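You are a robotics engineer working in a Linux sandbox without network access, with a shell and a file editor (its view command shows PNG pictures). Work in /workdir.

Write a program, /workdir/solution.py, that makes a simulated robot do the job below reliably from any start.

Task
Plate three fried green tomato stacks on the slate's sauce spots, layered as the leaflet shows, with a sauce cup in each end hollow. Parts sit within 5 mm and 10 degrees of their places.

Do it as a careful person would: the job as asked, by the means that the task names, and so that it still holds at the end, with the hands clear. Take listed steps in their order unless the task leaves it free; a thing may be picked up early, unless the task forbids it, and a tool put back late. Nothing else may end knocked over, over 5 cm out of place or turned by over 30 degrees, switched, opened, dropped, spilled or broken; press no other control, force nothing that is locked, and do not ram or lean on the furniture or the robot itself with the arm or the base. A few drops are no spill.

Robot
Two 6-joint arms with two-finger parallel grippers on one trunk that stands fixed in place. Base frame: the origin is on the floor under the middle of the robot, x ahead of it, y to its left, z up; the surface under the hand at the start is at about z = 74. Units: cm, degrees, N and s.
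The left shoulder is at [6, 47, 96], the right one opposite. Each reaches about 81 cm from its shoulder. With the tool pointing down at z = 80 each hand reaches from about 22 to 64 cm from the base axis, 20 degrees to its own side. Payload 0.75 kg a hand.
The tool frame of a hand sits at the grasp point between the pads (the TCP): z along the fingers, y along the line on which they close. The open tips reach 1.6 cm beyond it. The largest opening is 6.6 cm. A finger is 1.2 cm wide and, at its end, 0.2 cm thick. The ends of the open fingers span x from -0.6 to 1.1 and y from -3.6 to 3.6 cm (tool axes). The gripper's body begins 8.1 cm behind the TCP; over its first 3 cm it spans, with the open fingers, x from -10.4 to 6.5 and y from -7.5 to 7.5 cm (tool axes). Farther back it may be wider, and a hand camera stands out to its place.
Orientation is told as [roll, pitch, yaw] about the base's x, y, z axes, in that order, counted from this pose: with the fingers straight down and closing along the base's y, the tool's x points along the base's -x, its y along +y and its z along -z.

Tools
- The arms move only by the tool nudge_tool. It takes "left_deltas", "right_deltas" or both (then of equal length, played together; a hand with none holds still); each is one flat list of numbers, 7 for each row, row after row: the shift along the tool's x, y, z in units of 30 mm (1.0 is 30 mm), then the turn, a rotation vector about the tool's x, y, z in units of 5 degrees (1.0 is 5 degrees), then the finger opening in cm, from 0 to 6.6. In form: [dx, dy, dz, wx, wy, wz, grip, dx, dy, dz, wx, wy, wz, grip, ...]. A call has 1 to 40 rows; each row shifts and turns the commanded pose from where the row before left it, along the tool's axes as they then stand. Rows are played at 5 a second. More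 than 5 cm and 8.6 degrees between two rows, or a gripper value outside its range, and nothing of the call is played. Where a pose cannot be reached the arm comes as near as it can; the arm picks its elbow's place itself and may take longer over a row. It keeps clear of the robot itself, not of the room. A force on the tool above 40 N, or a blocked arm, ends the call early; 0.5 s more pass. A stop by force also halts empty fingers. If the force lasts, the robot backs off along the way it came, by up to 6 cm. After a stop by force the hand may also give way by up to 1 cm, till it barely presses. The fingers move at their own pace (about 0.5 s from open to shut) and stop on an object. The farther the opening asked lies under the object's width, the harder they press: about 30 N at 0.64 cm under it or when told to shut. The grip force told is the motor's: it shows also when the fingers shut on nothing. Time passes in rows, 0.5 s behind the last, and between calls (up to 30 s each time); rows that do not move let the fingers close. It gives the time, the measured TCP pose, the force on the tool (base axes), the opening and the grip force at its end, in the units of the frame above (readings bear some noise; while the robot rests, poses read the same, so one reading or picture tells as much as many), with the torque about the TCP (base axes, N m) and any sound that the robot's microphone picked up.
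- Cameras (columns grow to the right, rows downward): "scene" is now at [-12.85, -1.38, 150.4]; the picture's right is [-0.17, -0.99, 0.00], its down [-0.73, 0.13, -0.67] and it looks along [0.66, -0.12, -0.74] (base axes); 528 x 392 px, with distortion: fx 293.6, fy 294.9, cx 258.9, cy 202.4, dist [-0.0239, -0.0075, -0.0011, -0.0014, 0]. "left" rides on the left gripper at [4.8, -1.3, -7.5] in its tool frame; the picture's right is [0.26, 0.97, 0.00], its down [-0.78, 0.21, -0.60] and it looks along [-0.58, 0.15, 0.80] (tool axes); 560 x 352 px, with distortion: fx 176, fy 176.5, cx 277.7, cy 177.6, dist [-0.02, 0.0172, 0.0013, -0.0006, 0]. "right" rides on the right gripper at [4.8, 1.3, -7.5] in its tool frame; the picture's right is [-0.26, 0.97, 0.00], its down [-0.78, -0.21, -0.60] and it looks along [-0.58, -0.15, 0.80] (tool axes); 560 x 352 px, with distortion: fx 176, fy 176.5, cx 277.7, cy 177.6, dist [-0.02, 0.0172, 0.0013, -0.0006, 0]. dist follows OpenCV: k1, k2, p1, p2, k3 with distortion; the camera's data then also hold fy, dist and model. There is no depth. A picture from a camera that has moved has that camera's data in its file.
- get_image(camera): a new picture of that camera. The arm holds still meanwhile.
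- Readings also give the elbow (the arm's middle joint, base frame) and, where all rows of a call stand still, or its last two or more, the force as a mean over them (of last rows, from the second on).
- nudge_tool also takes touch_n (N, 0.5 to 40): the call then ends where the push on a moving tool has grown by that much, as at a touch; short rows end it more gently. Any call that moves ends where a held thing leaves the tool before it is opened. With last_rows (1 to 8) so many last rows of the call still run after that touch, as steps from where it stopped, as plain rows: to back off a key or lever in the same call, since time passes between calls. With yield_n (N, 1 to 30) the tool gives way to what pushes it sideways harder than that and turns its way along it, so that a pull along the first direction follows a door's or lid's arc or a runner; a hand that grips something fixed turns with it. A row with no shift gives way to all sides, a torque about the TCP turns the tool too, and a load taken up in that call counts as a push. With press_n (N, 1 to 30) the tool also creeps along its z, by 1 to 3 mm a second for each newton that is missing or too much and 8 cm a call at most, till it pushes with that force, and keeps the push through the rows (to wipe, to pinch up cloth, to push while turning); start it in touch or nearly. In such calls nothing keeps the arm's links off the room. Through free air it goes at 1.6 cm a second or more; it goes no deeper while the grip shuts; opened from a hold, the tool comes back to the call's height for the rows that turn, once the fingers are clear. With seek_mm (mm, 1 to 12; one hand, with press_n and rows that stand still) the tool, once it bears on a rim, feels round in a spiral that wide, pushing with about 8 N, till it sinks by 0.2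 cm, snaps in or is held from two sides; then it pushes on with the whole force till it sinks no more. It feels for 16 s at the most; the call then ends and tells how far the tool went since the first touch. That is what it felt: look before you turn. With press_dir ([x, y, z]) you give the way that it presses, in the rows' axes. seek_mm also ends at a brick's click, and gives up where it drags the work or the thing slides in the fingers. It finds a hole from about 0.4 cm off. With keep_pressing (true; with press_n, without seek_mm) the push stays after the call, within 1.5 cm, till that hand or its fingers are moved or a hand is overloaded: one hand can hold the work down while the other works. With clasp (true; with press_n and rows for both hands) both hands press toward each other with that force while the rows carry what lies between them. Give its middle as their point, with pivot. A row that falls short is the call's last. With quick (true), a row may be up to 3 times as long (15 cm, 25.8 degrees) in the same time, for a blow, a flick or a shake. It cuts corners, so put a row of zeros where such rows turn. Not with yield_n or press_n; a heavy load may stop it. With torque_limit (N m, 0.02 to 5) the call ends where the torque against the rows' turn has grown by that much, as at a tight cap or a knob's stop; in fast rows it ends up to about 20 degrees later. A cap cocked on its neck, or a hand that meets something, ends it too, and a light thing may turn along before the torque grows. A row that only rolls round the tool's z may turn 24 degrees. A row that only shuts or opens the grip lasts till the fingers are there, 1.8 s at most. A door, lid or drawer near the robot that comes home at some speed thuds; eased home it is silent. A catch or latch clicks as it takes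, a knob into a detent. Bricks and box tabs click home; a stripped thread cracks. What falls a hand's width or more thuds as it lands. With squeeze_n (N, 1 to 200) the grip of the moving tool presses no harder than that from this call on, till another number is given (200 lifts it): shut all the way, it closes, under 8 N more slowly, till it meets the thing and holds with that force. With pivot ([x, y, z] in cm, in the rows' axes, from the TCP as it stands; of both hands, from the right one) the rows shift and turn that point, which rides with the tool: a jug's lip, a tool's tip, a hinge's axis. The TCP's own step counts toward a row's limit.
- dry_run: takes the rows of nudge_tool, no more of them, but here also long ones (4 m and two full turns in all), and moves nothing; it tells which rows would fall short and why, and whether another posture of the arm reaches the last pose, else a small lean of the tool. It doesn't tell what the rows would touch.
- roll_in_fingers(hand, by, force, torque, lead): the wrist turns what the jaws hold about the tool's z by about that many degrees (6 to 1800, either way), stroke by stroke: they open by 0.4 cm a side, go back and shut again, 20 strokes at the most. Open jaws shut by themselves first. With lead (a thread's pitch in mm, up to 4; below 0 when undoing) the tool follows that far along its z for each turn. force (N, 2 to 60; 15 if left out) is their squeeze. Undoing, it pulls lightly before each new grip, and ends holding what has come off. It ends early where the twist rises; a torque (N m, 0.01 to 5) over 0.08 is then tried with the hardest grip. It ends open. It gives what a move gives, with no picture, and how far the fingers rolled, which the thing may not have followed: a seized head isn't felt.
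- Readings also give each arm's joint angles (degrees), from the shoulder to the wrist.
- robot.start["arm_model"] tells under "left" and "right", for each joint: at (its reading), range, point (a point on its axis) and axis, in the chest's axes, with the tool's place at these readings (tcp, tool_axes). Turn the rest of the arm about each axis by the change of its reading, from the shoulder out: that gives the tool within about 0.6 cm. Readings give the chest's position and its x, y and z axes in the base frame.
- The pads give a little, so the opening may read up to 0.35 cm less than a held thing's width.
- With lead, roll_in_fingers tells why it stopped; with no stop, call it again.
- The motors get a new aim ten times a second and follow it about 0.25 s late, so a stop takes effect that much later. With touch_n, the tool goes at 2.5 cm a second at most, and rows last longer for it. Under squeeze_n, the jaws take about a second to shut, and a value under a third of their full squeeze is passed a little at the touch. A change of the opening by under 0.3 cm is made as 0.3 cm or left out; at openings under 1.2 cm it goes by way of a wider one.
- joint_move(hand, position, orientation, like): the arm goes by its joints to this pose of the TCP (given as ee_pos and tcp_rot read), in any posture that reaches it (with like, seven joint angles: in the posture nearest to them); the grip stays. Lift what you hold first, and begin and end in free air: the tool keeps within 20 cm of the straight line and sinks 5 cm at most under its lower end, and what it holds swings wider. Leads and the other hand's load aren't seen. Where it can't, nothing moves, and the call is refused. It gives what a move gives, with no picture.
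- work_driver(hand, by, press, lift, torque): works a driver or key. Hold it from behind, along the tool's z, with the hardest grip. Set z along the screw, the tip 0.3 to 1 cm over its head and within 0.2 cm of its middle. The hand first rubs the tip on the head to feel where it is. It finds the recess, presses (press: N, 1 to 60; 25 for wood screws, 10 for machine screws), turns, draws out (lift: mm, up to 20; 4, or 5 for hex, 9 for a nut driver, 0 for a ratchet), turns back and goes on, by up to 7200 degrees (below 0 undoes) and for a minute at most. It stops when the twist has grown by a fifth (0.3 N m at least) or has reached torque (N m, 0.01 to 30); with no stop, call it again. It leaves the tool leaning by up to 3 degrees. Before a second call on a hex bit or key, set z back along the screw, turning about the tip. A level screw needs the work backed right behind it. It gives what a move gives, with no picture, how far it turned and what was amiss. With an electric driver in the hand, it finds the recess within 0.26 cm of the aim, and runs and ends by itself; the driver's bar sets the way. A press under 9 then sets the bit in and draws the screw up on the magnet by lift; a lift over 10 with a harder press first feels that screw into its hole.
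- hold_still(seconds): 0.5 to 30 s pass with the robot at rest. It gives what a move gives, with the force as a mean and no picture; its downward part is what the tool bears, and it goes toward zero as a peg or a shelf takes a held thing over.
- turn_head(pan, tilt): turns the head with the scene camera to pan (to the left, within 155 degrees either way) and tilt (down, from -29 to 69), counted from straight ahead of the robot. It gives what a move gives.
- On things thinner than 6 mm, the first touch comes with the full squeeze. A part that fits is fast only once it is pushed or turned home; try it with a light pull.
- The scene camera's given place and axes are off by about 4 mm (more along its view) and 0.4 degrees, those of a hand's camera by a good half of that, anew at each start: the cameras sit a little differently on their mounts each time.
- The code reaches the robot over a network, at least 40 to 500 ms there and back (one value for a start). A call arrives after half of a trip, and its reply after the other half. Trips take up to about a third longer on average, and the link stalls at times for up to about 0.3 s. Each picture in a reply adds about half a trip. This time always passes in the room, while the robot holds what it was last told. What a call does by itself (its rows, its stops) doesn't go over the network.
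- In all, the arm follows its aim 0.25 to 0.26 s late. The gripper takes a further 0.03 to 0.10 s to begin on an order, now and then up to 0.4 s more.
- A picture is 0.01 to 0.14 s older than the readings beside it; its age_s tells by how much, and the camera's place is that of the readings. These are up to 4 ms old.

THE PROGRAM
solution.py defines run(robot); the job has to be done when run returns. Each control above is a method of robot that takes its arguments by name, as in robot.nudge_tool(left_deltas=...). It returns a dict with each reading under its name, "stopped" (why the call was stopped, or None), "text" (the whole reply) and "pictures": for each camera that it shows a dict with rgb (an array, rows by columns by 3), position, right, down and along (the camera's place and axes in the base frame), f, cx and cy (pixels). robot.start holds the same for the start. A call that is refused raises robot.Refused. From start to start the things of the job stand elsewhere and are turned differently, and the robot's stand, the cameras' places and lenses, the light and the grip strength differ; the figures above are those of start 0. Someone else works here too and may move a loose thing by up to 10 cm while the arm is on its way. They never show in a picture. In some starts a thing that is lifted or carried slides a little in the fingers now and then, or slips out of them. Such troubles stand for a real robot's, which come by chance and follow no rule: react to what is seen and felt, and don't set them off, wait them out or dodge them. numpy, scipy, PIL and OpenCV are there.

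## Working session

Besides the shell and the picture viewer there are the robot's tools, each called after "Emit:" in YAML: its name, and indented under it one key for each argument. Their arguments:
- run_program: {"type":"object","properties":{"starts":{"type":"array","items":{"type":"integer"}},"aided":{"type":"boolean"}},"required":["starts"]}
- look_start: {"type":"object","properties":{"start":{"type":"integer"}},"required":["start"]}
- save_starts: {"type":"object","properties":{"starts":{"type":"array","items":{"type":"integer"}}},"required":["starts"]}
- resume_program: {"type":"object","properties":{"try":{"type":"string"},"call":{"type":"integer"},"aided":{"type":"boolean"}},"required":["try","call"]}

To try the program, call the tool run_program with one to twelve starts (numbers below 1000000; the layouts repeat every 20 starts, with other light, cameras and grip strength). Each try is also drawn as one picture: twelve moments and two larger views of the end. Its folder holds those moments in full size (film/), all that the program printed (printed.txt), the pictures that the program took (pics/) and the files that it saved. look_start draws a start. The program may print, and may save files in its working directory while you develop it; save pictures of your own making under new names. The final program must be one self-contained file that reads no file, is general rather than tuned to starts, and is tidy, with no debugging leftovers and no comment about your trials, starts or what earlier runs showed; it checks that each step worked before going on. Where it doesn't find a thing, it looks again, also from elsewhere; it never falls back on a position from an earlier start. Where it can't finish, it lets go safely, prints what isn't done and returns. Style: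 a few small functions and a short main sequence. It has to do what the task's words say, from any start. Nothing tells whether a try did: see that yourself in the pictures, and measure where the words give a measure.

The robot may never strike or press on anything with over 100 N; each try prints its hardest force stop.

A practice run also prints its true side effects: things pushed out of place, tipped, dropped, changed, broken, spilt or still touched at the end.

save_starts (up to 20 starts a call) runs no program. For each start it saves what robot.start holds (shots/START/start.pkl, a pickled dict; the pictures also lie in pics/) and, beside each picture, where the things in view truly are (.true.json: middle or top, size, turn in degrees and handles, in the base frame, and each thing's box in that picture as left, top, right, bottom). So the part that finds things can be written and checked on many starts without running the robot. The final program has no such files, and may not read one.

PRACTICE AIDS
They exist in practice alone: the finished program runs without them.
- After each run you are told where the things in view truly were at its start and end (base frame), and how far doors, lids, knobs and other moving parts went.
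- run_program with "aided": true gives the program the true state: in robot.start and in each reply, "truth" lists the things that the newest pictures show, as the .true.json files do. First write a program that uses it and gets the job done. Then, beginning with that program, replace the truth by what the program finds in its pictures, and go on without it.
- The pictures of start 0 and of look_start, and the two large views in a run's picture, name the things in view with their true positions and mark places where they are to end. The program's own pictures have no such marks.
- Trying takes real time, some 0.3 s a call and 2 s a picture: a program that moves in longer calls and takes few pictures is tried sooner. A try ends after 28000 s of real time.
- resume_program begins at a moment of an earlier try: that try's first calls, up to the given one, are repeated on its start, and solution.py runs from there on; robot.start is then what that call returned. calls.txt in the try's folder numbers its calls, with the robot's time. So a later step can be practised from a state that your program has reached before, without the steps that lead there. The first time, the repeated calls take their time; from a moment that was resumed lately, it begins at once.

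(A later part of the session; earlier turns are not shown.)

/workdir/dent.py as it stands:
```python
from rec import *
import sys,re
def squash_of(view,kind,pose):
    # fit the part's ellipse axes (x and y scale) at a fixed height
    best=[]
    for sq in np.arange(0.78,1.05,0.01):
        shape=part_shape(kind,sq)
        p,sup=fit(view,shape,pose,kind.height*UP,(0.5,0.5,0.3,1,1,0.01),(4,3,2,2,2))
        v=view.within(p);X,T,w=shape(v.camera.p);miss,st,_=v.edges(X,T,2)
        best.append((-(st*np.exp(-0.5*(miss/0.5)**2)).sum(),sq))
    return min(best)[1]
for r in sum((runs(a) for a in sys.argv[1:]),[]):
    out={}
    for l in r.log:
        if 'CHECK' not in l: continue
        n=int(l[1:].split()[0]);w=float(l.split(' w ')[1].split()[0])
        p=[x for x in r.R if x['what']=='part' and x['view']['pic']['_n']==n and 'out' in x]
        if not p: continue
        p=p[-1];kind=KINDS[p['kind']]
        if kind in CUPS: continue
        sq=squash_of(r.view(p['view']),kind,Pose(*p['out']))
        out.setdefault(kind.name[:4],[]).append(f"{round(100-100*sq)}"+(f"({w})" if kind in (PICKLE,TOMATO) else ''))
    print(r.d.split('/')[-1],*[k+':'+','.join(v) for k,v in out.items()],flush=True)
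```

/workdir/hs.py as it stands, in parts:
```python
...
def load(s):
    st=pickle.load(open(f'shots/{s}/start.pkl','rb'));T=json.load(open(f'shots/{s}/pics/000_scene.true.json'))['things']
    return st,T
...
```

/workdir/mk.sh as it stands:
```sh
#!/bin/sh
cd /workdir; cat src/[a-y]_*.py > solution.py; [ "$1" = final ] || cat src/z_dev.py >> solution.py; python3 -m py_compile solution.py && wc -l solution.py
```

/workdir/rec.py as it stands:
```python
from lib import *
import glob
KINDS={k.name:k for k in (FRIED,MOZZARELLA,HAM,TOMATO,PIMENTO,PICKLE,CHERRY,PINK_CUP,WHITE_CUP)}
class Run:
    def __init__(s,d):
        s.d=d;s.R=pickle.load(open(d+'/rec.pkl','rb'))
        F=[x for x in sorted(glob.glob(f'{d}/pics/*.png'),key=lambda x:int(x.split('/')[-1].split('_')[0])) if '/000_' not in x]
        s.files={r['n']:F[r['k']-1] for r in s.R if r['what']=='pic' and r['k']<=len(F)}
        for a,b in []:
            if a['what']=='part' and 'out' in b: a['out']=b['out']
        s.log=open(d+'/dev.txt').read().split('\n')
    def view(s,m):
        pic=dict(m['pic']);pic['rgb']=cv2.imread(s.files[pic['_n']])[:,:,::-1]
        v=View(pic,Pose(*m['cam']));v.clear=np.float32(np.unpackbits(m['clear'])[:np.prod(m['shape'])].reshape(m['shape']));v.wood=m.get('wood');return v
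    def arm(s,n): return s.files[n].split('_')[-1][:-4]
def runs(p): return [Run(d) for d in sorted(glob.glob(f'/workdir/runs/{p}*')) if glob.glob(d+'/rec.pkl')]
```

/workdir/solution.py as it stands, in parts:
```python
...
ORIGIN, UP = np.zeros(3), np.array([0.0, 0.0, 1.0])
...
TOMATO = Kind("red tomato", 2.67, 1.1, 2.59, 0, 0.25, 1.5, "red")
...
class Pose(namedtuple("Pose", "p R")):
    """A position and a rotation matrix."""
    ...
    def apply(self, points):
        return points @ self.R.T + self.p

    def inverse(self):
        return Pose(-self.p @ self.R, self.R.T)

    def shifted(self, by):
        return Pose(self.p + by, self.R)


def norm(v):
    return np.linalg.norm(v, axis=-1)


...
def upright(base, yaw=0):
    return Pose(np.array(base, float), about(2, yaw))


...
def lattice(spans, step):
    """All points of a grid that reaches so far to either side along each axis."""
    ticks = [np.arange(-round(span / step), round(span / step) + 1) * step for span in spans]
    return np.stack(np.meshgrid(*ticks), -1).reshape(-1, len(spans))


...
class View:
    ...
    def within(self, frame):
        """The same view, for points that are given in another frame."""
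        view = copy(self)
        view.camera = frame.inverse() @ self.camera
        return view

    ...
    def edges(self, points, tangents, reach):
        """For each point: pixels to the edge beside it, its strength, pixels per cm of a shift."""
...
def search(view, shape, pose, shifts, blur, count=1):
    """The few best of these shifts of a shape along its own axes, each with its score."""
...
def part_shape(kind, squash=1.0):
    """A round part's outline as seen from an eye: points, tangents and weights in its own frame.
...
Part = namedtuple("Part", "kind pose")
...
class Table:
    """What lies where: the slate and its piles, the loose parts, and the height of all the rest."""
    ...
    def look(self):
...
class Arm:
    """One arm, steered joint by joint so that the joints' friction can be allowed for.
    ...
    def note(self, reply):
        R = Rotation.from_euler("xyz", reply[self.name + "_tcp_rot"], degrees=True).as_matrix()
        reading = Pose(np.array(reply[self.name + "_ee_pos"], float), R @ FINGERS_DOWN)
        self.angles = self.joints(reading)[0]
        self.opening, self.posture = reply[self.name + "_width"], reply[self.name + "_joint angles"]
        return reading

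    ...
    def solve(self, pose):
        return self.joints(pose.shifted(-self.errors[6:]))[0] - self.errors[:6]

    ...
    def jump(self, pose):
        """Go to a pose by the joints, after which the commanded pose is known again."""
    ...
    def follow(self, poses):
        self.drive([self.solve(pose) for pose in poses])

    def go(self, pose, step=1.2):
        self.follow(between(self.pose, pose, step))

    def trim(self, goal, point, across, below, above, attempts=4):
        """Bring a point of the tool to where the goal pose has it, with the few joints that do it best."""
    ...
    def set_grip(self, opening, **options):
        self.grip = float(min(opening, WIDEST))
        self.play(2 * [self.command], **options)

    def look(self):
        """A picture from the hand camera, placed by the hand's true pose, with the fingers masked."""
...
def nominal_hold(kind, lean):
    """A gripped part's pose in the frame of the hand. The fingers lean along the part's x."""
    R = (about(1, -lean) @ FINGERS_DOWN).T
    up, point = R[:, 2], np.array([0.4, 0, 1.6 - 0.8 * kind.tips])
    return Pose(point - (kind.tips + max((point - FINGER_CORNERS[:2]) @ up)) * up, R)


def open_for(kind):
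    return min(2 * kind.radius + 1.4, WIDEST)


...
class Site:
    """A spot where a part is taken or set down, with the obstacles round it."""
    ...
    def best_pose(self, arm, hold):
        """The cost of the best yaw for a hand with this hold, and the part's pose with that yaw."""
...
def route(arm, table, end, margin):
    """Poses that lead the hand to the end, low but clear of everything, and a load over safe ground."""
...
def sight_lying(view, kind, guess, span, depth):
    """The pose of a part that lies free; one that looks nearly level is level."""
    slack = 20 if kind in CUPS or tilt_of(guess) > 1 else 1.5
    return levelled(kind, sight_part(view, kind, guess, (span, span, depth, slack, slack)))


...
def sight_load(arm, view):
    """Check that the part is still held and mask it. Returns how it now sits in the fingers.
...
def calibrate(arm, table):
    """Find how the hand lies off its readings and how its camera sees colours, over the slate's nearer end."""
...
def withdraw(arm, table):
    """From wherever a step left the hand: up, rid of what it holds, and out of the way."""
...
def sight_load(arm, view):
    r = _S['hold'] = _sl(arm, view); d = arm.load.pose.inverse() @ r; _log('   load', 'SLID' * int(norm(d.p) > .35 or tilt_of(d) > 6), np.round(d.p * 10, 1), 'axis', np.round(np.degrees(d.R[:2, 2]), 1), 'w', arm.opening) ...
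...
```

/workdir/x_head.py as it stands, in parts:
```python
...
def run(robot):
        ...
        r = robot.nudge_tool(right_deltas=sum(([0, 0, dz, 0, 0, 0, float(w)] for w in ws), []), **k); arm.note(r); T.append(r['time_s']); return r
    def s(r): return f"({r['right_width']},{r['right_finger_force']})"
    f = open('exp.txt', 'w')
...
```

```bash
cd /workdir && time python3 dent.py 037 038 2>&1 | cut -c1-200
```

```text
037_start100 frie:-1,0,-1,0,0,1 mozz:0,-2 ham:1 red :-1(4.57),0(4.69) pime:2 pick:-1(2.96),1(2.96) cher:-4
037_start101 frie:0,0,2,0,1,0 mozz:0,-2 ham:1 red :1(4.7),0(4.67) pime:1 pick:1(2.66),0(2.69) cher:-4
037_start102 frie:2,1,2,1,0,1 mozz:-2,-1 ham:0 red :-1(4.89),0(4.83) pime:0 pick:2(2.67),-1(2.94) cher:-2
037_start103 frie:1,0,3,2,0,4 mozz:-1,-2 ham:1 red :1(4.49),1(4.67) pime:1 pick:-1(2.99),0(2.94) cher:-4
037_start104 frie:0,2,2,3,0,1 mozz:0,-3 ham:0 red :1(4.91),0(4.78) pime:1 pick:0(2.78),0(3.02) cher:-3
037_start105 frie:0,0,-4,-1,-3,1 mozz:-1,-2 ham:1 red :3(4.97),0(4.89) pime:0 pick:-1(2.99),-1(2.7) cher:4
037_start106 frie:4,0,-2,-2,0,0 mozz:-2,-1,-1 ham:1 red :1(4.9),0(4.8) pime:0 pick:1(3.0),-1(2.8) cher:-1
037_start107 frie:2,1,2,0,0,0 mozz:-1,-2 ham:0 red :0(4.86),0(4.75) pime:1 pick:0(2.72),-1(3.02) cher:0
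037_start108 frie:0,1,2,-1,0,0 mozz:0,-2 ham:0 red :2(4.51),1(4.74) pime:0 pick:1(3.03),-1(2.92) cher:2
037_start109 frie:0,2,2,-1,2,0 mozz:0,-1 ham:1 red :1(4.71),1(4.6) pime:1 pick:0(2.96),-1(2.96) cher:-4
038_start110 frie:-1,0,0,0,0,0 mozz:-1,-1 ham:0 red :1(4.82),0(4.75) pime:1 pick:-1(3.02),1(2.95) cher:1
038_start111 frie:0,0,3,0,0,0 mozz:2,-2 ham:1 red :0(4.58),0(4.61) pime:0 pick:-1(2.94),1(2.95) cher:-4
038_start112 frie:-3,-1,1,0,0,2 mozz:-2,1 ham:1 red :5(4.16),1(4.89) pime:0 pick:-1(2.97),0(2.94) cher:-4
038_start113 frie:-1,3,0,2,1,2 mozz:1,-2 ham:1 red :2(4.76),-1(4.99) pime:2 pick:0(2.65),0(2.92) cher:-4
038_start114 frie:0,0,-1,0,1,0 mozz:0,-2 ham:0 red :1(4.69),1(4.97) pime:0 pick:0(2.92),-1(2.94) cher:-4
038_start115 frie:2,4,2,0,2,2 mozz:-1,-2 ham:0 red :5(4.28),1(4.93) pime:-1 pick:0(2.99),0(3.03) cher:-4
038_start116 frie:4,1,1,-2,0,0 mozz:0,0 ham:0 red :1(4.61),0(4.47) pime:0 pick:0(2.93),2(2.6) cher:4,4
038_start117 frie:0,0,2,-2,1,0 mozz:1,-2 ham:1 red :-1(4.58),1(4.66) pime:1 pick:0(3.0),0(2.93) cher:-1
038_start118 frie:0,0,0,0,1,0 mozz:-1,-1 ham:0 red :1(5.03),-3(4.81) pime:1 pick:1(2.91),-2(2.84) cher:-4,-4
038_start119 frie:0,1,0,-2,2,2 mozz:0,-1 ham:1 red :2(4.58),1(4.76) pime:1 pick:-1(3.04),0(2.94) cher:-4
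038_start129 frie:-2,3,0,0,2,0 mozz:2,-2 ham:0 red :2(4.51),1(4.52) pime:0 pick:0(2.96),0(2.96) cher:2
038_start130 frie:1,2,0,-1,0,1 mozz:-1,-2 ham:0 red :1(4.76),0(4.62) pime:0 pick:1(3.02),-1(3.02) cher:1
real	0m46.098s
user	0m44.436s
sys	0m1.789s
```

```bash
cd /workdir && for r in 033 034 035; do d=$(ls -d runs/${r}_* | head -1); echo "=== $d"; sed -n '/for j, part in enumerate/,$p' $d/solution.py | grep -v "^$" | head -32 | cut -c1-210; cat runs/${r}_*/printed.txt | head -14 | cut -c1-200; done
```

```text
=== runs/033_start53
    for j, part in enumerate([p for p in table.loose if p.kind is PICKLE]):
        hold = nominal_hold(PICKLE, 14); cost, pose = Site(table, part).best_pose(arm, hold)
        pose = approach(arm, table, PICKLE, pose, hold)
        c, ab = ellipse(arm, pose, (1.21, 1.21)); a0 = ab[1] / ab[0]; W = 1; D = {}
        for k in range(N):
            how = WAYS[(k + j) % len(WAYS)]; pose = pose @ upright(c)
            t = close(how, 3.15 * W, g, s, robot); dt = T[-1] - T[-2]
            b = robot.hold_still(seconds=0.7); g([3.15 * W + 1.3])
            c, ab = ellipse(arm, pose, ab); n = ab[1] / ab[0] / a0
            print(j, k, how, f"W {W:.3f} dent {100 * (W - n):.1f} dt {dt:.1f}", t, s(b), 'c', c[:2].round(2), file=f, flush=True)
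            D.setdefault(how, []).append(round(100 * (W - n), 1)); W = n
            if W < 0.8: break
            if abs(c[0]) > 0 and abs((arm.pose.inverse() @ pose @ upright(c)).p[0] - hold.p[0]) > 0.35:
                arm.grip = 3.15 * W + 1.3; arm.trim(pose @ upright(c) @ hold.inverse(), hold.p, 0.15, 0.15, 0.2, 2); c, ab = ellipse(arm, pose, ab); a0 = ab[1] / ab[0] / W
        print(j, 'W', round(W, 2), {h: (len(v), round(sum(v), 1), max(v)) for h, v in D.items()})
        arm.grip = 4.5; arm.go(arm.pose.shifted(4 * UP))
N = 20; WAYS = ['P20', 'Q20']
def close(how, w, g, s, robot):
    pen = int(how[1:]) / 100
    if how[0] == 'P':   # position mode, one step of 0.33 from a settled opening
        a = g([w - pen + 0.7, w - pen + 0.33], squeeze_n=200); a = robot.hold_still(seconds=0.5)
        return s(a) + s(g([w - pen]))
    if how[0] == 'Q':   # the same in a moving row
        a = g([w - pen + 0.7, w - pen + 0.33], squeeze_n=200); a = robot.hold_still(seconds=0.5)
        return s(a) + s(g([w - pen], 0.001))
0 W 0.75 {'P20': (4, np.float64(17.3), np.float64(12.3)), 'Q20': (3, np.float64(7.5), np.float64(6.2))}
1 W 0.86 {'Q20': (10, np.float64(13.0), np.float64(5.9)), 'P20': (10, np.float64(1.5), np.float64(2.6))}
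=== runs/034_start53
    for j, part in enumerate([p for p in table.loose if p.kind is PICKLE]):
        hold = nominal_hold(PICKLE, 14); cost, pose = Site(table, part).best_pose(arm, hold)
        pose = approach(arm, table, PICKLE, pose, hold)
        c, a0 = ellipse(arm, pose, 1.02); W = 1; D = {}; rng = np.random.default_rng(j)
        for k in range(N):
            how = WAYS[(k + j) % len(WAYS)]; pose = pose @ upright(c * [1, 1, 0])
            t = close(how, 3.1 * W, g, s, robot); dt = T[-1] - T[-2]
            b = robot.hold_still(seconds=2); o = g([3.1 * W + rng.uniform(1.1, 1.45)])['right_width']
            c, n = ellipse(arm, pose, W * a0); n /= a0
            print(j, k, how, f"W {W:.3f} dent {100 * (W - n):.1f}", t, s(b), f'next gap {o - 3.1 * n:.2f}', file=f, flush=True)
            D.setdefault(how, []).append(float(round(100 * (W - n), 1))); W = n
            if W < 0.8: break
            if abs((arm.pose.inverse() @ pose @ upright(c)).p[0] - hold.p[0]) > 0.35:
                arm.grip = o; arm.trim(pose @ upright(c * [1, 1, 0]) @ hold.inverse(), hold.p, 0.15, 0.15, 0.2, 2); c, n = ellipse(arm, pose, W * a0); a0 = n / W
        print(j, 'W', round(W, 2), {h: (len(v), round(sum(v), 1), max(v)) for h, v in D.items()})
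        arm.grip = 4.5; arm.go(arm.pose.shifted(4 * UP))
N = 30; WAYS = ['A', 'F', 'G']
def close(how, w, g, s, robot):
    if how == 'A': return s(g([0, 0], squeeze_n=1))
    if how == 'F':
        a = g([0], squeeze_n=1); return s(a) + s(g([a['right_width'] - 0.05]))
    if how == 'G': return s(g([0, w - 0.22], squeeze_n=1))
0 W 0.92 {'A': (10, 7.5, 6.1), 'F': (10, -0.3, 2.3), 'G': (10, 0.9, 0.6)}
1 W 1.0 {'F': (10, 1.4, 0.8), 'G': (10, -0.6, 0.5), 'A': (10, -0.6, 0.7)}
=== runs/035_start49
    for j, part in enumerate([p for p in table.loose if p.kind is PICKLE]):
        hold = nominal_hold(PICKLE, 14); cost, pose = Site(table, part).best_pose(arm, hold)
        pose = approach(arm, table, PICKLE, pose, hold)
        c, a0 = ellipse(arm, pose, 1.02); W = 1; D = {}; rng = np.random.default_rng(j)
        for k in range(N):
            how = WAYS[(k + j) % len(WAYS)]; pose = pose @ upright(c * [1, 1, 0])
            arm.set_grip(5.3); arm.set_grip(4.5); o = [arm.opening]; pace_fingers(arm, 3.1 * W - 0.02); o.append(arm.opening)
            arm.set_grip(0, squeeze_n=1); o.append(arm.opening); p0 = arm.pose; arm.load = Part(PICKLE, Pose((p0.inverse() @ pose).p * [1, 0, 1], hold.R))
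            try:
                arm.follow([p0.shifted(1.2 * UP), p0.shifted(2.5 * UP), p0.shifted([2, 0, 3]), p0.shifted([0, 2, 3]), p0.shifted(2.5 * UP)])
                b = robot.hold_still(seconds=0.5); h = sight_load(arm, arm.look()); t = str(o) + str(np.round(10 * arm.load.pose.inverse().apply(h.p), 1))
            except Setback as e:
                t = str(o) + 'LOST ' + str(e)[-60:]; b = robot.hold_still(seconds=0.5)
                if arm.command is None: arm.grip = 4.5; arm.set_grip; arm.jump(p0.shifted(2.5 * UP))
                arm.set_grip(4.5); print(t)
            goal = pose.shifted(0.08 * UP) @ hold.inverse(); arm.go(goal, 0.7); arm.trim(goal, hold.p, 0.2, 0.15, 0.2, 2); arm.load = None
            arm.set_grip(4.5); o = arm.opening
            c, n = ellipse(arm, pose, W * a0); n /= a0
            print(j, k, how, f"W {W:.3f} dent {100 * (W - n):.1f}", t, s(b), file=f, flush=True)
            D.setdefault(how, []).append(float(round(100 * (W - n), 1))); W = n
            if W < 0.8: break
            if abs((arm.pose.inverse() @ pose @ upright(c)).p[0] - hold.p[0]) > 0.35:
                arm.grip = o; arm.trim(pose @ upright(c * [1, 1, 0]) @ hold.inverse(), hold.p, 0.15, 0.15, 0.2, 2); c, n = ellipse(arm, pose, W * a0); a0 = n / W
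        print(j, 'W', round(W, 2), {h: (len(v), round(sum(v), 1), max(v)) for h, v in D.items()})
        arm.grip = 4.5; arm.go(arm.pose.shifted(4 * UP))
N = 12; WAYS = ['A']
0 W 0.94 {'A': (12, 6.1, 1.9)}
1 W 0.97 {'A': (12, 3.0, 1.1)}
0 W 0.88 {'A': (12, 11.9, 8.1)}
[4.32, 4.32, 3.07]LOST ng left the tool; the commanded pose is now the measured one
1 W 0.97 {'A': (12, 3.3, 3.1)}
```

```bash
cd /workdir && cat > x_tom.py <<'E'
def ellipse(arm, pose, sq0):
    view = arm.look(); v = view.within(pose); best = []
    for sq in (sq0, sq0 - 0.04):
        c = search(view, part_shape(K, sq), pose, lattice((0.7, 0.7, 0), 0.07), 1.2)[0][1].copy()
        for reach in (4, 3, 2, 2, 2, 2):
            P, T, _ = part_shape(K, sq)(v.camera.p - c)
            miss, st, gain = v.edges(P + c, T, reach); w = st / (1 + (miss / (0.3 * reach)) ** 2)
            J = np.c_[gain, gain[:, 1] * P[:, 1] / sq]
            d = np.linalg.solve(J.T * w @ J + np.diag([1, 1, 30, 1]), J.T @ (w * miss) - [0, 0, 30 * c[2], 0]); c = c + d[:3]; sq += d[3]
        best.append(((st * np.exp(-0.5 * (miss / 0.7) ** 2)).mean(), c, sq))
    return max(best, key=itemgetter(0))[1:]

def approach(arm, table, kind, pose, hold):
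    def hand_over(height): return pose @ upright(height * UP) @ hold.inverse()
    clear = kind.height - kind.tips
    arm.grip = open_for(kind)
    arm.follow(route(arm, table, hand_over(clear + 4), 3))
    pose = sight_lying(arm.look(), kind, pose, 2.5, 0.6)
    arm.go(hand_over(clear + 0.8))
    pose = sight_lying(arm.look(), kind, pose, 0.9, 0.3)
    arm.trim(hand_over(clear + 0.5), hold.p, 0.15, 0.3, 0.6)
    arm.go(hand_over(0.1), 0.7)
    arm.trim(hand_over(0), hold.p, 0.2, 0.15, 0.2, 2)
    return pose

def run(robot):
    table, arms = Table(robot), [Arm(robot, "left"), Arm(robot, "right")]
    robot.turn_head(pan=0, tilt=50)
    for arm in arms: withdraw(arm, table)
    table.look(); arm = arms[1]; calibrate(arm, table)
    def g(ws, dz=0, **k):
        r = robot.nudge_tool(right_deltas=sum(([0, 0, dz, 0, 0, 0, float(w)] for w in ws), []), **k); arm.note(r); arm.grip = float(ws[-1]); return r
    def s(r): return f"({r['right_width']},{r['right_finger_force']})"
    f = open('exp.txt', 'w')
    for j, part in enumerate([p for p in table.loose if p.kind is K]):
        hold = nominal_hold(K, 8); cost, pose = Site(table, part).best_pose(arm, hold)
        pose = approach(arm, table, K, pose, hold)
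        c, a0 = ellipse(arm, pose, 1.0); W = 1
        for k in range(N):
            how = WAYS[(k + j) % len(WAYS)]; pose = pose @ upright(c * [1, 1, 0])
            t = close(how, arm, 2 * K.radius, g, s); p0 = arm.pose; arm.load = Part(K, Pose((p0.inverse() @ pose).p * [1, 0, 1], hold.R))
            try:
                arm.follow([p0.shifted(1.2 * UP), p0.shifted(2.5 * UP), p0.shifted([2, 0, 3]), p0.shifted([0, 2, 3]), p0.shifted(2.5 * UP)])
                b = robot.hold_still(seconds=0.5); h = sight_load(arm, arm.look()); t += s(b) + str(np.round(10 * arm.load.pose.inverse().apply(h.p), 1))
            except Setback as e:
                t += 'LOST ' + str(e)[-60:]
                if arm.command is None: arm.jump(p0.shifted(2.5 * UP))
                arm.set_grip(6.6)
            goal = pose.shifted(0.08 * UP) @ hold.inverse(); arm.go(goal, 0.7); arm.trim(goal, hold.p, 0.2, 0.15, 0.2, 2); arm.load = None
            t += f' end {arm.opening}'; arm.set_grip(6.6)
            c, n = ellipse(arm, pose, W * a0); n /= a0
            print(j, k, how, f"W {W:.3f} dent {100 * (W - n):.1f}", t, file=f, flush=True); W = n
            if W < 0.85: break
            if norm((arm.pose.inverse() @ pose @ upright(c)).p[:2] - hold.p[:2]) > 0.3:
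                arm.trim(pose @ upright(c * [1, 1, 0]) @ hold.inverse(), hold.p, 0.15, 0.15, 0.2, 2); c, n = ellipse(arm, pose, W * a0); a0 = n / W
        arm.go(arm.pose.shifted(4 * UP))
K = TOMATO
E
cat > x2.py <<'E'
N = 20; WAYS = 'BCDE'
def close(how, arm, w, g, s):
    if how == 'B': return s(g([0, 0], squeeze_n=1))
    if how == 'C':
        arm.set_grip(6.0, squeeze_n=1); arm.set_grip(6.45); return str(arm.opening) + s(g([0, 0], squeeze_n=1))
    if how == 'D': return s(g([5.1, 5.1], squeeze_n=1))
    if how == 'E': return s(g([5.0, 5.0], squeeze_n=1.5))
E
cat src/[a-y]_*.py x_tom.py x2.py > solution.py; python3 -m py_compile solution.py
```

```text
(no output)
```

Emit:
run_program:
  starts: [112,115]
  aided: true

```text
start 112: the program crashed; ended at 187 s after 134 calls; force stops 0; side effects: stacks right is still touched; stacks tomato22 is still touched; picture: runs/039_start112/film.png
truly, at the start (base frame, cm): slate platter middle [44.0, -4.7, 74.8], turned -91.0 degrees; fried green tomato middle [54.7, 33.7, 75.1], turned -93.0 degrees; mozzarella round middle [54.0, -33.3, 74.9], turned -43.0 degrees; red tomato slice middle [45.0, -39.5, 74.9], turned 4.0 degrees; fried green tomato middle [54.3, 24.7, 75.1], turned 48.0 degrees; pickle chip middle [56.1, -57.7, 74.5], turned 90.0 degrees; fried green tomato middle [48.1, 34.0, 75.1], turned 142.0 degrees; ham round middle [45.0, -33.3, 74.9], turned -168.0 degrees; pimento cheese round middle [54.0, -39.5, 74.9], turned -121.0 degrees; fried green tomato middle [47.7, 25.0, 75.1], turned -77.0 degrees; yellow cherry tomato half middle [44.8, -61.2, 74.9], turned -130.0 degrees; fried green tomato middle [41.5, 34.3, 75.1], turned 17.0 degrees; mozzarella round middle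 [36.0, -45.7, 74.9], turned 67.0 degrees; red tomato slice middle [36.0, -33.3, 74.9], turned 114.0 degrees; fried green tomato middle [41.1, 25.3, 75.1], turned 158.0 degrees; pickle chip middle [36.0, -39.5, 74.9], turned -152.0 degrees
truly, at the end (base frame, cm): slate platter middle [44.0, -4.7, 74.8], turned -91.0 degrees; fried green tomato middle [54.7, 33.7, 75.1], turned -93.0 degrees; mozzarella round middle [54.2, -33.3, 74.9], turned -43.0 degrees; red tomato slice middle [45.2, -39.4, 74.9], turned 4.0 degrees; fried green tomato middle [54.3, 24.7, 75.1], turned 48.0 degrees; pickle chip middle [56.1, -57.7, 74.5], turned 90.0 degrees; fried green tomato middle [48.1, 34.0, 75.1], turned 142.0 degrees; ham round middle [45.2, -33.2, 74.9], turned -168.0 degrees; pimento cheese round middle [54.2, -39.5, 74.9], turned -121.0 degrees; fried green tomato middle [47.7, 25.0, 75.1], turned -77.0 degrees; yellow cherry tomato half middle [44.8, -61.2, 74.9], turned -130.0 degrees; fried green tomato middle [41.5, 34.3, 75.1], turned 17.0 degrees; mozzarella round middle [36.1, -45.6, 74.9], turned 67.0 degrees; red tomato slice middle [35.0, -32.7, 75.0], turned 106.0 degrees; fried green tomato middle [41.1, 25.3, 75.1], turned 158.0 degrees; pickle chip middle [36.2, -39.4, 74.9], turned -152.0 degrees
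Traceback (most recent call last):
  File "solution.py", line 1261, in run
    goal = pose.shifted(0.08 * UP) @ hold.inverse(); arm.go(goal, 0.7); arm.trim(goal, hold.p, 0.2, 0.15, 0.2, 2); arm.load = None
                                                     ~~~~~~^^^^^^^^^^^
  File "solution.py", line 717, in go
    self.follow(between(self.pose, pose, step))
    ~~~~~~~~~~~^^^^^^^^^^^^^^^^^^^^^^^^^^^^^^^^
  File "solution.py", line 714, in follow
    self.drive([self.solve(pose) for pose in poses])
    ~~~~~~~~~~^^^^^^^^^^^^^^^^^^^^^^^^^^^^^^^^^^^^^^
  File "solution.py", line 710, in drive
    self.play(commands[1:] + 3 * commands[-1:] + [angles - self.lag(angles).mean(0)])
    ~~~~~~~~~^^^^^^^^^^^^^^^^^^^^^^^^^^^^^^^^^^^^^^^^^^^^^^^^^^^^^^^^^^^^^^^^^^^^^^^^
  File "solution.py", line 694, in play
    raise Setback(f"the {self.name} arm was stopped: {reply['stopped'] or 'out of reach'}")
<run_path>.Setback: the right arm was stopped: stopped in row 7 (right hand): the held thing left the tool; the commanded pose is now the measured one

start 115: the program ran to its end; ended at 504 s after 337 calls; force stops 0; side effects: none; picture: runs/039_start115/film.png
truly, at the start (base frame, cm): slate platter middle [45.9, 0.0, 74.8], turned -87.0 degrees; fried green tomato middle [53.0, 39.7, 75.1], turned -91.0 degrees; mozzarella round middle [49.0, -28.3, 74.9], turned -43.0 degrees; red tomato slice middle [40.0, -34.5, 74.9], turned 4.0 degrees; fried green tomato middle [52.8, 30.7, 75.1], turned 50.0 degrees; pickle chip middle [45.6, -49.3, 74.5], turned 51.0 degrees; fried green tomato middle [46.4, 39.8, 75.1], turned 144.0 degrees; ham round middle [40.0, -28.3, 74.9], turned -168.0 degrees; pimento cheese round middle [49.0, -34.5, 74.9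], turned -121.0 degrees; fried green tomato middle [46.2, 30.8, 75.1], turned -75.0 degrees; yellow cherry tomato half middle [43.7, -56.6, 74.9], turned -91.0 degrees; fried green tomato middle [39.8, 40.0, 75.1], turned 19.0 degrees; mozzarella round middle [31.0, -40.7, 74.9], turned 67.0 degrees; red tomato slice middle [31.0, -28.3, 74.9], turned 114.0 degrees; fried green tomato middle [39.6, 31.0, 75.1], turned 160.0 degrees; pickle chip middle [31.0, -34.5, 74.9], turned -152.0 degrees
truly, at the end (base frame, cm): slate platter middle [45.9, 0.0, 74.8], turned -87.0 degrees; fried green tomato middle [53.0, 39.7, 75.1], turned -91.0 degrees; mozzarella round middle [49.0, -28.3, 74.9], turned -43.0 degrees; red tomato slice middle [40.3, -34.2, 74.9], turned 2.0 degrees; fried green tomato middle [52.8, 30.7, 75.1], turned 50.0 degrees; pickle chip middle [45.6, -49.3, 74.5], turned 51.0 degrees; fried green tomato middle [46.4, 39.8, 75.1], turned 144.0 degrees; ham round middle [40.0, -28.3, 74.9], turned -168.0 degrees; pimento cheese round middle [49.0, -34.5, 74.9], turned -121.0 degrees; fried green tomato middle [46.2, 30.8, 75.1], turned -75.0 degrees; yellow cherry tomato half middle [43.7, -56.6, 74.9], turned -91.0 degrees; fried green tomato middle [39.8, 40.0, 75.1], turned 19.0 degrees; mozzarella round middle [31.0, -40.7, 74.9], turned 67.0 degrees; red tomato slice middle [31.0, -29.4, 74.9], turned 109.0 degrees; fried green tomato middle [39.6, 31.0, 75.1], turned 160.0 degrees; pickle chip middle [31.0, -34.5, 74.9], turned -152.0 degrees
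```

```bash
cd /workdir && ./mk.sh; for d in runs/039_*; do echo $d; sort -k3,3 -s $d/exp.txt | cut -c1-110; done
```

```text
1323 solution.py
runs/039_start112
0 0 B W 1.000 dent 0.5 (5.13,0.2)(4.91,1.5)[-0.  -0.2 -0.2] end 4.91
0 4 B W 0.999 dent 0.3 (5.08,1.6)(5.05,0.5)[-0.  -0.2 -0. ] end 4.64
0 8 B W 0.997 dent -0.2 (4.97,1.6)(4.94,1.0)[ 0.  -0.1  0.1] end 4.94
0 12 B W 0.997 dent 0.4 (4.97,2.5)(4.94,0.8)[ 0.2 -0.1  0.1] end 4.91
0 1 C W 0.995 dent -0.3 6.4(5.13,0.6)(5.13,0.6)[-0.1 -0.3 -0.1] end 5.13
0 5 C W 0.996 dent 0.0 6.4(5.13,0.8)(5.13,0.9)[ 0.1 -0.2  0.1] end 4.94
0 9 C W 0.998 dent 0.2 6.4(5.13,1.0)(4.94,1.1)[ 0.  -0.1 -0. ] end 4.94
0 13 C W 0.993 dent 0.1 6.48(4.83,2.7)(4.78,2.1)[-0.2 -0.1  0. ] end 4.81
0 2 D W 0.998 dent 0.6 (5.13,0.6)(5.13,0.6)[ 0.2 -0.2 -0. ] end 5.13
0 6 D W 0.996 dent -0.1 (5.13,1.5)LOST ng left the tool; the commanded pose is now the measured one end 6.59
0 10 D W 0.996 dent -0.3 (5.13,0.9)(5.13,0.1)[-0.2 -0.2 -0.2] end 5.13
0 14 D W 0.992 dent -0.3 (4.94,1.4)(4.94,1.2)[ 0.7 -0.1  0.2] end 5.1
0 3 E W 0.992 dent -0.7 (5.05,1.7)(5.02,0.8)[ 0.2 -0.1  0. ] end 5.05
0 7 E W 0.997 dent 0.0 (5.02,1.4)(5.0,0.8)[-0.4 -0.1 -0.1] end 5.0
0 11 E W 0.999 dent 0.2 (5.02,1.6)(5.0,0.4)[-0.2 -0.2 -0.1] end 4.97
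runs/039_start115
0 0 B W 1.000 dent 0.1 (5.13,0.8)(4.73,2.6)[-0.2 -0.3 -0.1] end 4.73
0 4 B W 0.998 dent 0.2 (4.73,2.4)(4.69,2.1)[-0.1 -0.3  0.1] end 4.69
0 8 B W 0.995 dent -0.1 (4.79,4.1)(4.69,1.5)[ 0.2 -0.3  0.3] end 4.69
0 12 B W 0.991 dent -0.1 (5.03,0.9)(5.03,1.1)[ 0.  -0.3  0. ] end 5.03
0 16 B W 0.990 dent 0.3 (4.73,2.2)(4.69,1.8)[-0.4 -0.3 -0.1] end 4.69
1 3 B W 0.999 dent -0.1 (5.13,0.5)(5.13,0.6)[-0.3 -0.2  0.1] end 5.13
1 7 B W 1.001 dent -0.1 (4.96,2.1)(4.96,1.2)[-0.2 -0.3  0.2] end 4.96
1 11 B W 0.999 dent 0.2 (4.93,2.0)(4.93,0.7)[ 0.1 -0.2  0.5] end 4.93
1 15 B W 0.995 dent -0.2 (5.03,0.3)(5.03,1.2)[-0.  -0.2  0.5] end 5.0
1 19 B W 0.997 dent 0.0 (5.0,0.3)(5.0,0.8)[-0.4 -0.2  0.3] end 5.0
0 1 C W 0.999 dent 0.2 6.39(4.96,7.2)(4.45,3.9)[-1.7 -0.2 -0.7] end 4.49
0 5 C W 0.996 dent -0.1 6.49(4.9,2.3)(4.86,1.2)[-0.3 -0.3 -0.1] end 4.86
0 9 C W 0.996 dent 1.0 6.39(4.9,1.9)(4.9,1.1)[ 0.1 -0.3  0. ] end 4.39
0 13 C W 0.992 dent 0.1 6.39(4.73,2.8)(4.69,2.0)[-0.3 -0.3 -0. ] end 4.69
0 17 C W 0.987 dent 0.1 6.39(4.93,10.2)(4.69,2.4)[ 0.1 -0.3 -0.1] end 4.69
1 0 C W 1.000 dent -0.1 6.43(5.13,0.7)(4.76,2.2)[-0.3 -0.3  0.1] end 4.76
1 4 C W 1.000 dent -0.1 6.39(5.13,0.8)(4.76,2.1)[-0.1 -0.2  0.1] end 4.76
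1 8 C W 1.002 dent 0.6 6.39(5.07,10.8)(4.49,3.9)[-0.7 -0.1 -0.2] end 4.52
1 12 C W 0.997 dent -0.2 6.43(4.79,3.2)(4.76,1.6)[-0.  -0.2  0.7] end 4.76
1 16 C W 0.996 dent -0.1 6.39(5.13,0.7)(5.13,1.8)[-0.  -0.2  0.5] end 5.13
0 2 D W 0.997 dent -0.1 (5.03,1.1)(5.03,1.1)[ 0.1 -0.2 -0. ] end 5.03
0 6 D W 0.998 dent -0.1 (5.13,0.4)(5.13,0.7)[ 0.  -0.3 -0. ] end 5.13
0 10 D W 0.986 dent -0.6 (5.13,0.4)LOST ng left the tool; the commanded pose is now the measured one end 6.6
0 14 D W 0.991 dent -0.0 (5.0,0.5)(5.0,0.8)[-0.3 -0.3  0.1] end 5.0
0 18 D W 0.986 dent -0.2 (5.0,0.0)(5.0,0.4)[ 0.1 -0.3  0.2] end 5.0
1 1 D W 1.001 dent 0.1 (5.1,2.2)LOST the red tomato is not where it was expected end 6.6
1 5 D W 1.001 dent 0.1 (5.13,0.9)LOST ng left the tool; the commanded pose is now the measured one end 6.6
1 9 D W 0.996 dent -0.3 (5.13,1.0)LOST ng left the tool; the commanded pose is now the measured one end 6.6
1 13 D W 0.999 dent 0.1 (5.0,1.3)(5.0,0.5)[-0.5 -0.3  0.5] end 5.0
1 17 D W 0.998 dent 0.2 (5.13,0.8)(5.13,1.8)[-0.4 -0.2  0.5] end 5.13
0 3 E W 0.997 dent -0.1 (4.96,7.0)(5.03,0.6)[-0.5 -0.3 -0.4] end 5.03
0 7 E W 0.999 dent 0.4 (5.0,0.1)(5.03,0.5)[-0.1 -0.3 -0. ] end 5.03
0 11 E W 0.992 dent 0.2 (5.13,0.2)LOST ng left the tool; the commanded pose is now the measured one end 6.6
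0 15 E W 0.991 dent 0.1 (4.96,0.0)(5.0,0.3)[-0.1 -0.2 -0. ] end 5.0
0 19 E W 0.988 dent -0.0 (5.03,0.5)(5.03,1.1)[-0.  -0.2  0.1] end 5.03
1 2 E W 0.999 dent 0.0 (4.96,2.5)LOST ng left the tool; the commanded pose is now the measured one end 6.6
1 6 E W 1.000 dent -0.1 (5.03,1.4)LOST ng left the tool; the commanded pose is now the measured one end 6.6
1 10 E W 0.999 dent 0.0 (5.0,1.6)(4.96,1.1)[ 0.1 -0.2  0.6] end 4.96
1 14 E W 0.998 dent 0.3 (4.96,5.1)LOST ng left the tool; the commanded pose is now the measured one end 6.6
1 18 E W 0.995 dent -0.1 (5.13,1.0)(5.13,1.6)[-0.3 -0.2  0.6] end 5.07
```

```bash
cd /workdir && python3 - <<'E'
s=open('x_tom.py').read()
s=s.replace("goal = pose.shifted(0.08 * UP) @ hold.inverse(); arm.go(goal, 0.7); arm.trim(goal, hold.p, 0.2, 0.15, 0.2, 2); arm.load = None",
"""goal = pose.shifted(0.08 * UP) @ hold.inverse()
            try: arm.go(goal, 0.7); arm.trim(goal, hold.p, 0.2, 0.15, 0.2, 2)
            except Setback: t += 'LOST2'; arm.jump(p0.shifted(2.5 * UP)); arm.set_grip(6.6); arm.go(goal, 0.7)
            arm.load = None""")
open('x_tom.py','w').write(s)
E
cat > x2.py <<'E'
N = 24; WAYS = 'BFG'
def close(how, arm, w, g, s):
    if how == 'B': return s(g([0, 0], squeeze_n=1))
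    if how == 'F': return s(g([4.7, 4.7], squeeze_n=1))
    if how == 'G':
        t = s(g([0], squeeze_n=1)); arm.grip = 4.75; return t
E
cat src/[a-y]_*.py x_tom.py x2.py > solution.py; python3 -m py_compile solution.py
```

```text
(no output)
```

Emit:
run_program:
  starts: [112,115]
  aided: true

```text
start 112: the program ran to its end; ended at 565 s after 406 calls; force stops 0; side effects: stacks tomato22 broken; picture: runs/040_start112/film.png
truly, at the start (base frame, cm): slate platter middle [44.0, -4.7, 74.8], turned -91.0 degrees; fried green tomato middle [54.7, 33.7, 75.1], turned -93.0 degrees; mozzarella round middle [54.0, -33.3, 74.9], turned -43.0 degrees; red tomato slice middle [45.0, -39.5, 74.9], turned 4.0 degrees; fried green tomato middle [54.3, 24.7, 75.1], turned 48.0 degrees; pickle chip middle [56.1, -57.7, 74.5], turned 90.0 degrees; fried green tomato middle [48.1, 34.0, 75.1], turned 142.0 degrees; ham round middle [45.0, -33.3, 74.9], turned -168.0 degrees; pimento cheese round middle [54.0, -39.5, 74.9], turned -121.0 degrees; fried green tomato middle [47.7, 25.0, 75.1], turned -77.0 degrees; yellow cherry tomato half middle [44.8, -61.2, 74.9], turned -130.0 degrees; fried green tomato middle [41.5, 34.3, 75.1], turned 17.0 degrees; mozzarella round middle [36.0, -45.7, 74.9], turned 67.0 degrees; red tomato slice middle [36.0, -33.3, 74.9], turned 114.0 degrees; fried green tomato middle [41.1, 25.3, 75.1], turned 158.0 degrees; pickle chip middle [36.0, -39.5, 74.9], turned -152.0 degrees
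truly, at the end (base frame, cm): slate platter middle [44.0, -4.7, 74.8], turned -91.0 degrees; fried green tomato middle [54.7, 33.7, 75.1], turned -93.0 degrees; mozzarella round middle [54.0, -33.2, 74.9], turned -43.0 degrees; red tomato slice middle [47.0, -38.0, 74.7], turned 9.0 degrees; fried green tomato middle [54.3, 24.7, 75.1], turned 48.0 degrees; pickle chip middle [56.1, -57.7, 74.5], turned 90.0 degrees; fried green tomato middle [48.1, 34.0, 75.1], turned 142.0 degrees; ham round middle [44.9, -33.1, 74.9], turned -169.0 degrees; pimento cheese round middle [54.0, -39.4, 74.9], turned -121.0 degrees; fried green tomato middle [47.7, 25.0, 75.1], turned -77.0 degrees; yellow cherry tomato half middle [44.8, -61.2, 74.9], turned -130.0 degrees; fried green tomato middle [41.5, 34.3, 75.1], turned 17.0 degrees; mozzarella round middle [36.0, -45.6, 74.9], turned 67.0 degrees; red tomato slice middle [35.8, -33.3, 74.9], turned 104.0 degrees; fried green tomato middle [41.1, 25.3, 75.1], turned 158.0 degrees; pickle chip middle [36.0, -39.4, 74.9], turned -152.0 degrees

start 115: the program ran to its end; ended at 603 s after 393 calls; force stops 0; side effects: stacks tomato02 broken; picture: runs/040_start115/film.png
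truly, at the start (base frame, cm): slate platter middle [45.9, 0.0, 74.8], turned -87.0 degrees; fried green tomato middle [53.0, 39.7, 75.1], turned -91.0 degrees; mozzarella round middle [49.0, -28.3, 74.9], turned -43.0 degrees; red tomato slice middle [40.0, -34.5, 74.9], turned 4.0 degrees; fried green tomato middle [52.8, 30.7, 75.1], turned 50.0 degrees; pickle chip middle [45.6, -49.3, 74.5], turned 51.0 degrees; fried green tomato middle [46.4, 39.8, 75.1], turned 144.0 degrees; ham round middle [40.0, -28.3, 74.9], turned -168.0 degrees; pimento cheese round middle [49.0, -34.5, 74.9], turned -121.0 degrees; fried green tomato middle [46.2, 30.8, 75.1], turned -75.0 degrees; yellow cherry tomato half middle [43.7, -56.6, 74.9], turned -91.0 degrees; fried green tomato middle [39.8, 40.0, 75.1], turned 19.0 degrees; mozzarella round middle [31.0, -40.7, 74.9], turned 67.0 degrees; red tomato slice middle [31.0, -28.3, 74.9], turned 114.0 degrees; fried green tomato middle [39.6, 31.0, 75.1], turned 160.0 degrees; pickle chip middle [31.0, -34.5, 74.9], turned -152.0 degrees
truly, at the end (base frame, cm): slate platter middle [45.9, 0.0, 74.8], turned -87.0 degrees; fried green tomato middle [53.0, 39.7, 75.1], turned -91.0 degrees; mozzarella round middle [49.0, -28.3, 74.9], turned -43.0 degrees; red tomato slice middle [40.7, -32.7, 75.3], turned 2.0 degrees; fried green tomato middle [52.8, 30.7, 75.1], turned 50.0 degrees; pickle chip middle [45.6, -49.3, 74.5], turned 51.0 degrees; fried green tomato middle [46.4, 39.8, 75.1], turned 144.0 degrees; ham round middle [39.9, -28.0, 74.9], turned -170.0 degrees; pimento cheese round middle [49.0, -34.5, 74.9], turned -121.0 degrees; fried green tomato middle [46.2, 30.8, 75.1], turned -75.0 degrees; yellow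 cherry tomato half middle [43.7, -56.6, 74.9], turned -91.0 degrees; fried green tomato middle [39.8, 40.0, 75.1], turned 19.0 degrees; mozzarella round middle [31.0, -40.7, 74.9], turned 67.0 degrees; red tomato slice middle [30.0, -28.4, 74.9], turned 109.0 degrees; fried green tomato middle [39.6, 31.0, 75.1], turned 160.0 degrees; pickle chip middle [31.0, -34.5, 74.9], turned -152.0 degrees
```

```bash
cd /workdir && ./mk.sh; for d in runs/040_*; do echo $d; sort -k3,3 -s $d/exp.txt | sed 's/\[.*\]//; s/ng left the tool.*one//; s/ W [0-9.]*//' | cut -c1-60 | paste - - ; done
```

```text
1323 solution.py
runs/040_start112
0 0 B dent 0.3 (5.02,0.2)(4.72,2.1) end 4.72	0 3 B dent -0.5 (5.13,0.0)(5.13,0.9) end 5.13
0 6 B dent 0.3 (5.1,7.6)(4.75,1.6) end 4.75	0 9 B dent -0.1 (5.13,0.9)(5.13,1.3) end 5.13
0 12 B dent -0.1 (5.0,2.6)(4.94,1.3) end 4.94	0 15 B dent 0.6 (4.78,4.6)(4.7,1.9) end 4.7
0 18 B dent 0.1 (4.78,1.6)(4.75,0.9) end 4.75	0 21 B dent 0.6 (4.86,1.1)(4.83,0.8) end 4.43
1 2 B dent -1.1 (4.51,0.4)(4.51,1.4) end 4.54	1 5 B dent -0.1 (4.83,1.3)(4.83,1.2) end 4.83
1 8 B dent -0.0 (4.83,1.1)(4.83,0.9) end 4.83	1 11 B dent -0.1 (4.83,0.3)(4.83,0.9) end 4.83
1 14 B dent 0.0 (4.83,0.8)(4.83,2.1) end 4.83	1 17 B dent 0.1 (4.83,1.0)(4.83,0.9) end 4.83
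1 20 B dent -0.0 (4.83,0.9)(4.83,0.4) end 4.83	1 23 B dent 1.4 (4.56,0.3)(4.21,3.4) end 4.24
0 1 F dent -0.4 (5.13,0.5)(5.13,0.8) end 4.86	0 4 F dent 0.2 (5.13,0.3)(5.13,0.6) end 5.02
0 7 F dent -0.3 (5.13,0.5)(5.13,0.9) end 5.13	0 10 F dent 0.3 (5.13,0.7)(5.13,0.4)LOST2 end 6.56
0 13 F dent 0.2 (5.13,0.9)LOST  end 6.59	0 16 F dent -2.9 (5.13,0.7)LOST  end 6.59
0 19 F dent -0.2 (4.83,0.8)(4.83,0.8)LOST2 end 6.59	0 22 F dent 0.3 (4.64,1.5)(4.7,1.0) end 4.7
1 0 F dent 4.2 (4.83,0.8)LOST  end 6.56	1 3 F dent -0.3 (4.83,0.5)(4.83,0.4)LOST2 end 6.56
1 6 F dent 0.1 (4.83,1.2)(4.83,1.0)LOST2 end 6.59	1 9 F dent 0.0 (4.83,1.1)(4.83,0.7) end 4.83
1 12 F dent 0.0 (4.83,0.8)(4.83,0.6) end 4.83	1 15 F dent 0.0 (4.83,1.3)(4.83,2.0) end 4.83
1 18 F dent -0.1 (4.83,1.0)(4.83,1.1) end 4.83	1 21 F dent 0.8 (4.83,0.8)LOST  end 6.59
0 2 G dent 0.3 (5.05,4.5)(4.94,1.0) end 4.94	0 5 G dent -0.2 (5.13,0.6)(5.13,0.7) end 5.13
0 8 G dent 0.1 (5.13,0.1)(5.13,0.4) end 5.13	0 11 G dent 0.1 (4.78,0.9)(4.59,3.2) end 4.59
0 14 G dent -0.2 (5.13,0.5)(5.13,1.0) end 5.13	0 17 G dent 6.6 (5.43,0.3)LOST the red tomato is not where i
0 20 G dent 0.1 (4.86,1.2)(4.83,1.0) end 4.83	0 23 G dent -0.4 (4.94,1.1)(4.86,0.5)LOST2 end 6.56
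1 1 G dent 6.1 (3.83,0.8)LOST the red tomato is not where it	1 4 G dent 0.1 (4.83,1.3)(4.83,1.2)LOST2 end 6.59
1 7 G dent -0.1 (4.83,0.4)LOST the red tomato is not where i	1 10 G dent 0.0 (4.83,0.7)(4.83,0.3) end 4.86
1 13 G dent -0.2 (4.83,1.2)(4.83,0.7) end 4.83	1 16 G dent -0.0 (4.83,0.9)(4.83,1.1) end 4.86
1 19 G dent -0.0 (4.83,0.6)LOST the red tomato is not where 	1 22 G dent -0.5 (4.83,0.9)(4.83,1.1)LOST2 end 6.56
runs/040_start115
0 0 B dent 0.3 (5.13,1.0)(4.76,1.8) end 4.76	0 3 B dent 0.2 (4.83,1.9)(4.83,1.6) end 4.83
0 6 B dent 0.1 (5.13,0.4)(4.69,2.4) end 4.69	0 9 B dent 0.0 (5.13,0.4)(4.73,2.3) end 4.73
0 12 B dent -0.0 (5.03,0.2)(5.03,0.6) end 5.03	0 15 B dent 0.1 (4.83,6.5)(4.45,3.3) end 4.49
0 18 B dent -0.2 (5.13,1.4)(4.96,1.0) end 4.96	0 21 B dent -0.2 (4.79,4.6)(4.73,1.9) end 4.73
1 2 B dent 0.4 (5.13,0.8)(4.52,3.6) end 4.52	1 5 B dent -0.2 (5.03,0.9)(5.03,0.7) end 5.03
1 8 B dent -4.4 (4.39,2.7)LOST the red tomato is not in the 	1 11 B dent 0.1 (4.79,1.2)(4.79,0.5) end 4.69
1 14 B dent -0.3 (4.79,1.1)(4.79,0.5) end 4.79	1 17 B dent 0.9 (4.69,8.1)LOST  end 6.6
1 20 B dent -0.2 (4.83,0.3)(4.69,1.1) end 4.69	1 23 B dent -1.1 (4.45,4.8)(4.32,2.7) end 4.32
0 1 F dent 0.0 (5.13,0.7)(4.73,2.1) end 4.73	0 4 F dent -0.2 (5.13,0.7)(4.73,1.9) end 4.73
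0 7 F dent -0.3 (5.0,2.7)(4.93,0.9) end 4.93	0 10 F dent 0.3 (4.83,4.8)(4.73,2.1) end 4.73
0 13 F dent 0.2 (5.0,11.6)LOST  end 6.6	0 16 F dent -0.2 (5.03,1.2)(5.03,0.7) end 5.03
0 19 F dent -0.0 (5.1,1.0)(4.73,1.8) end 4.76	0 22 F dent 0.5 (4.96,9.5)(4.79,2.3) end 4.79
1 0 F dent 0.4 (5.1,0.7)(5.1,0.6) end 4.73	1 3 F dent -0.2 (5.13,0.6)LOST  end 6.6
1 6 F dent 0.1 (4.79,3.9)(4.73,2.0) end 4.73	1 9 F dent -0.2 (4.83,1.2)(4.83,0.7) end 4.73
1 12 F dent 0.0 (5.0,0.5)LOST  end 6.6	1 15 F dent 0.9 (4.69,0.0)(4.73,0.9)LOST2 end 6.6
1 18 F dent -0.0 (4.83,0.6)LOST  end 6.6	1 21 F dent -0.1 (4.83,0.5)(4.83,0.5) end 4.83
0 2 G dent -0.0 (5.13,0.9)LOST  end 6.56	0 5 G dent -0.1 (5.13,0.3)LOST  end 6.6
0 8 G dent 0.1 (5.13,0.6)LOST  end 6.6	0 11 G dent -0.4 (5.13,0.5)LOST  end 6.6
0 14 G dent -0.1 (5.03,1.4)(5.03,0.3) end 5.03	0 17 G dent 0.2 (5.13,1.2)(5.13,1.2)LOST2 end 6.6
0 20 G dent 0.2 (5.13,0.1)LOST  end 6.6	0 23 G dent -0.4 (5.13,0.8)LOST  end 6.56
1 1 G dent -0.5 (5.07,6.1)(4.93,1.0) end 4.93	1 4 G dent 0.3 (5.13,0.6)LOST  end 6.6
1 7 G dent 6.3 (5.13,0.4)LOST  end 6.6	1 10 G dent -0.1 (4.83,0.8)(4.83,1.1)LOST2 end 6.56
1 13 G dent 0.4 (4.83,0.2)(4.83,0.7)LOST2 end 6.56	1 16 G dent -0.2 (4.83,0.5)(4.83,1.5) end 4.83
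1 19 G dent 0.1 (4.83,0.4)LOST the red tomato is not where i	1 22 G dent 1.8 (4.83,1.4)LOST the red tomato is not where i
```

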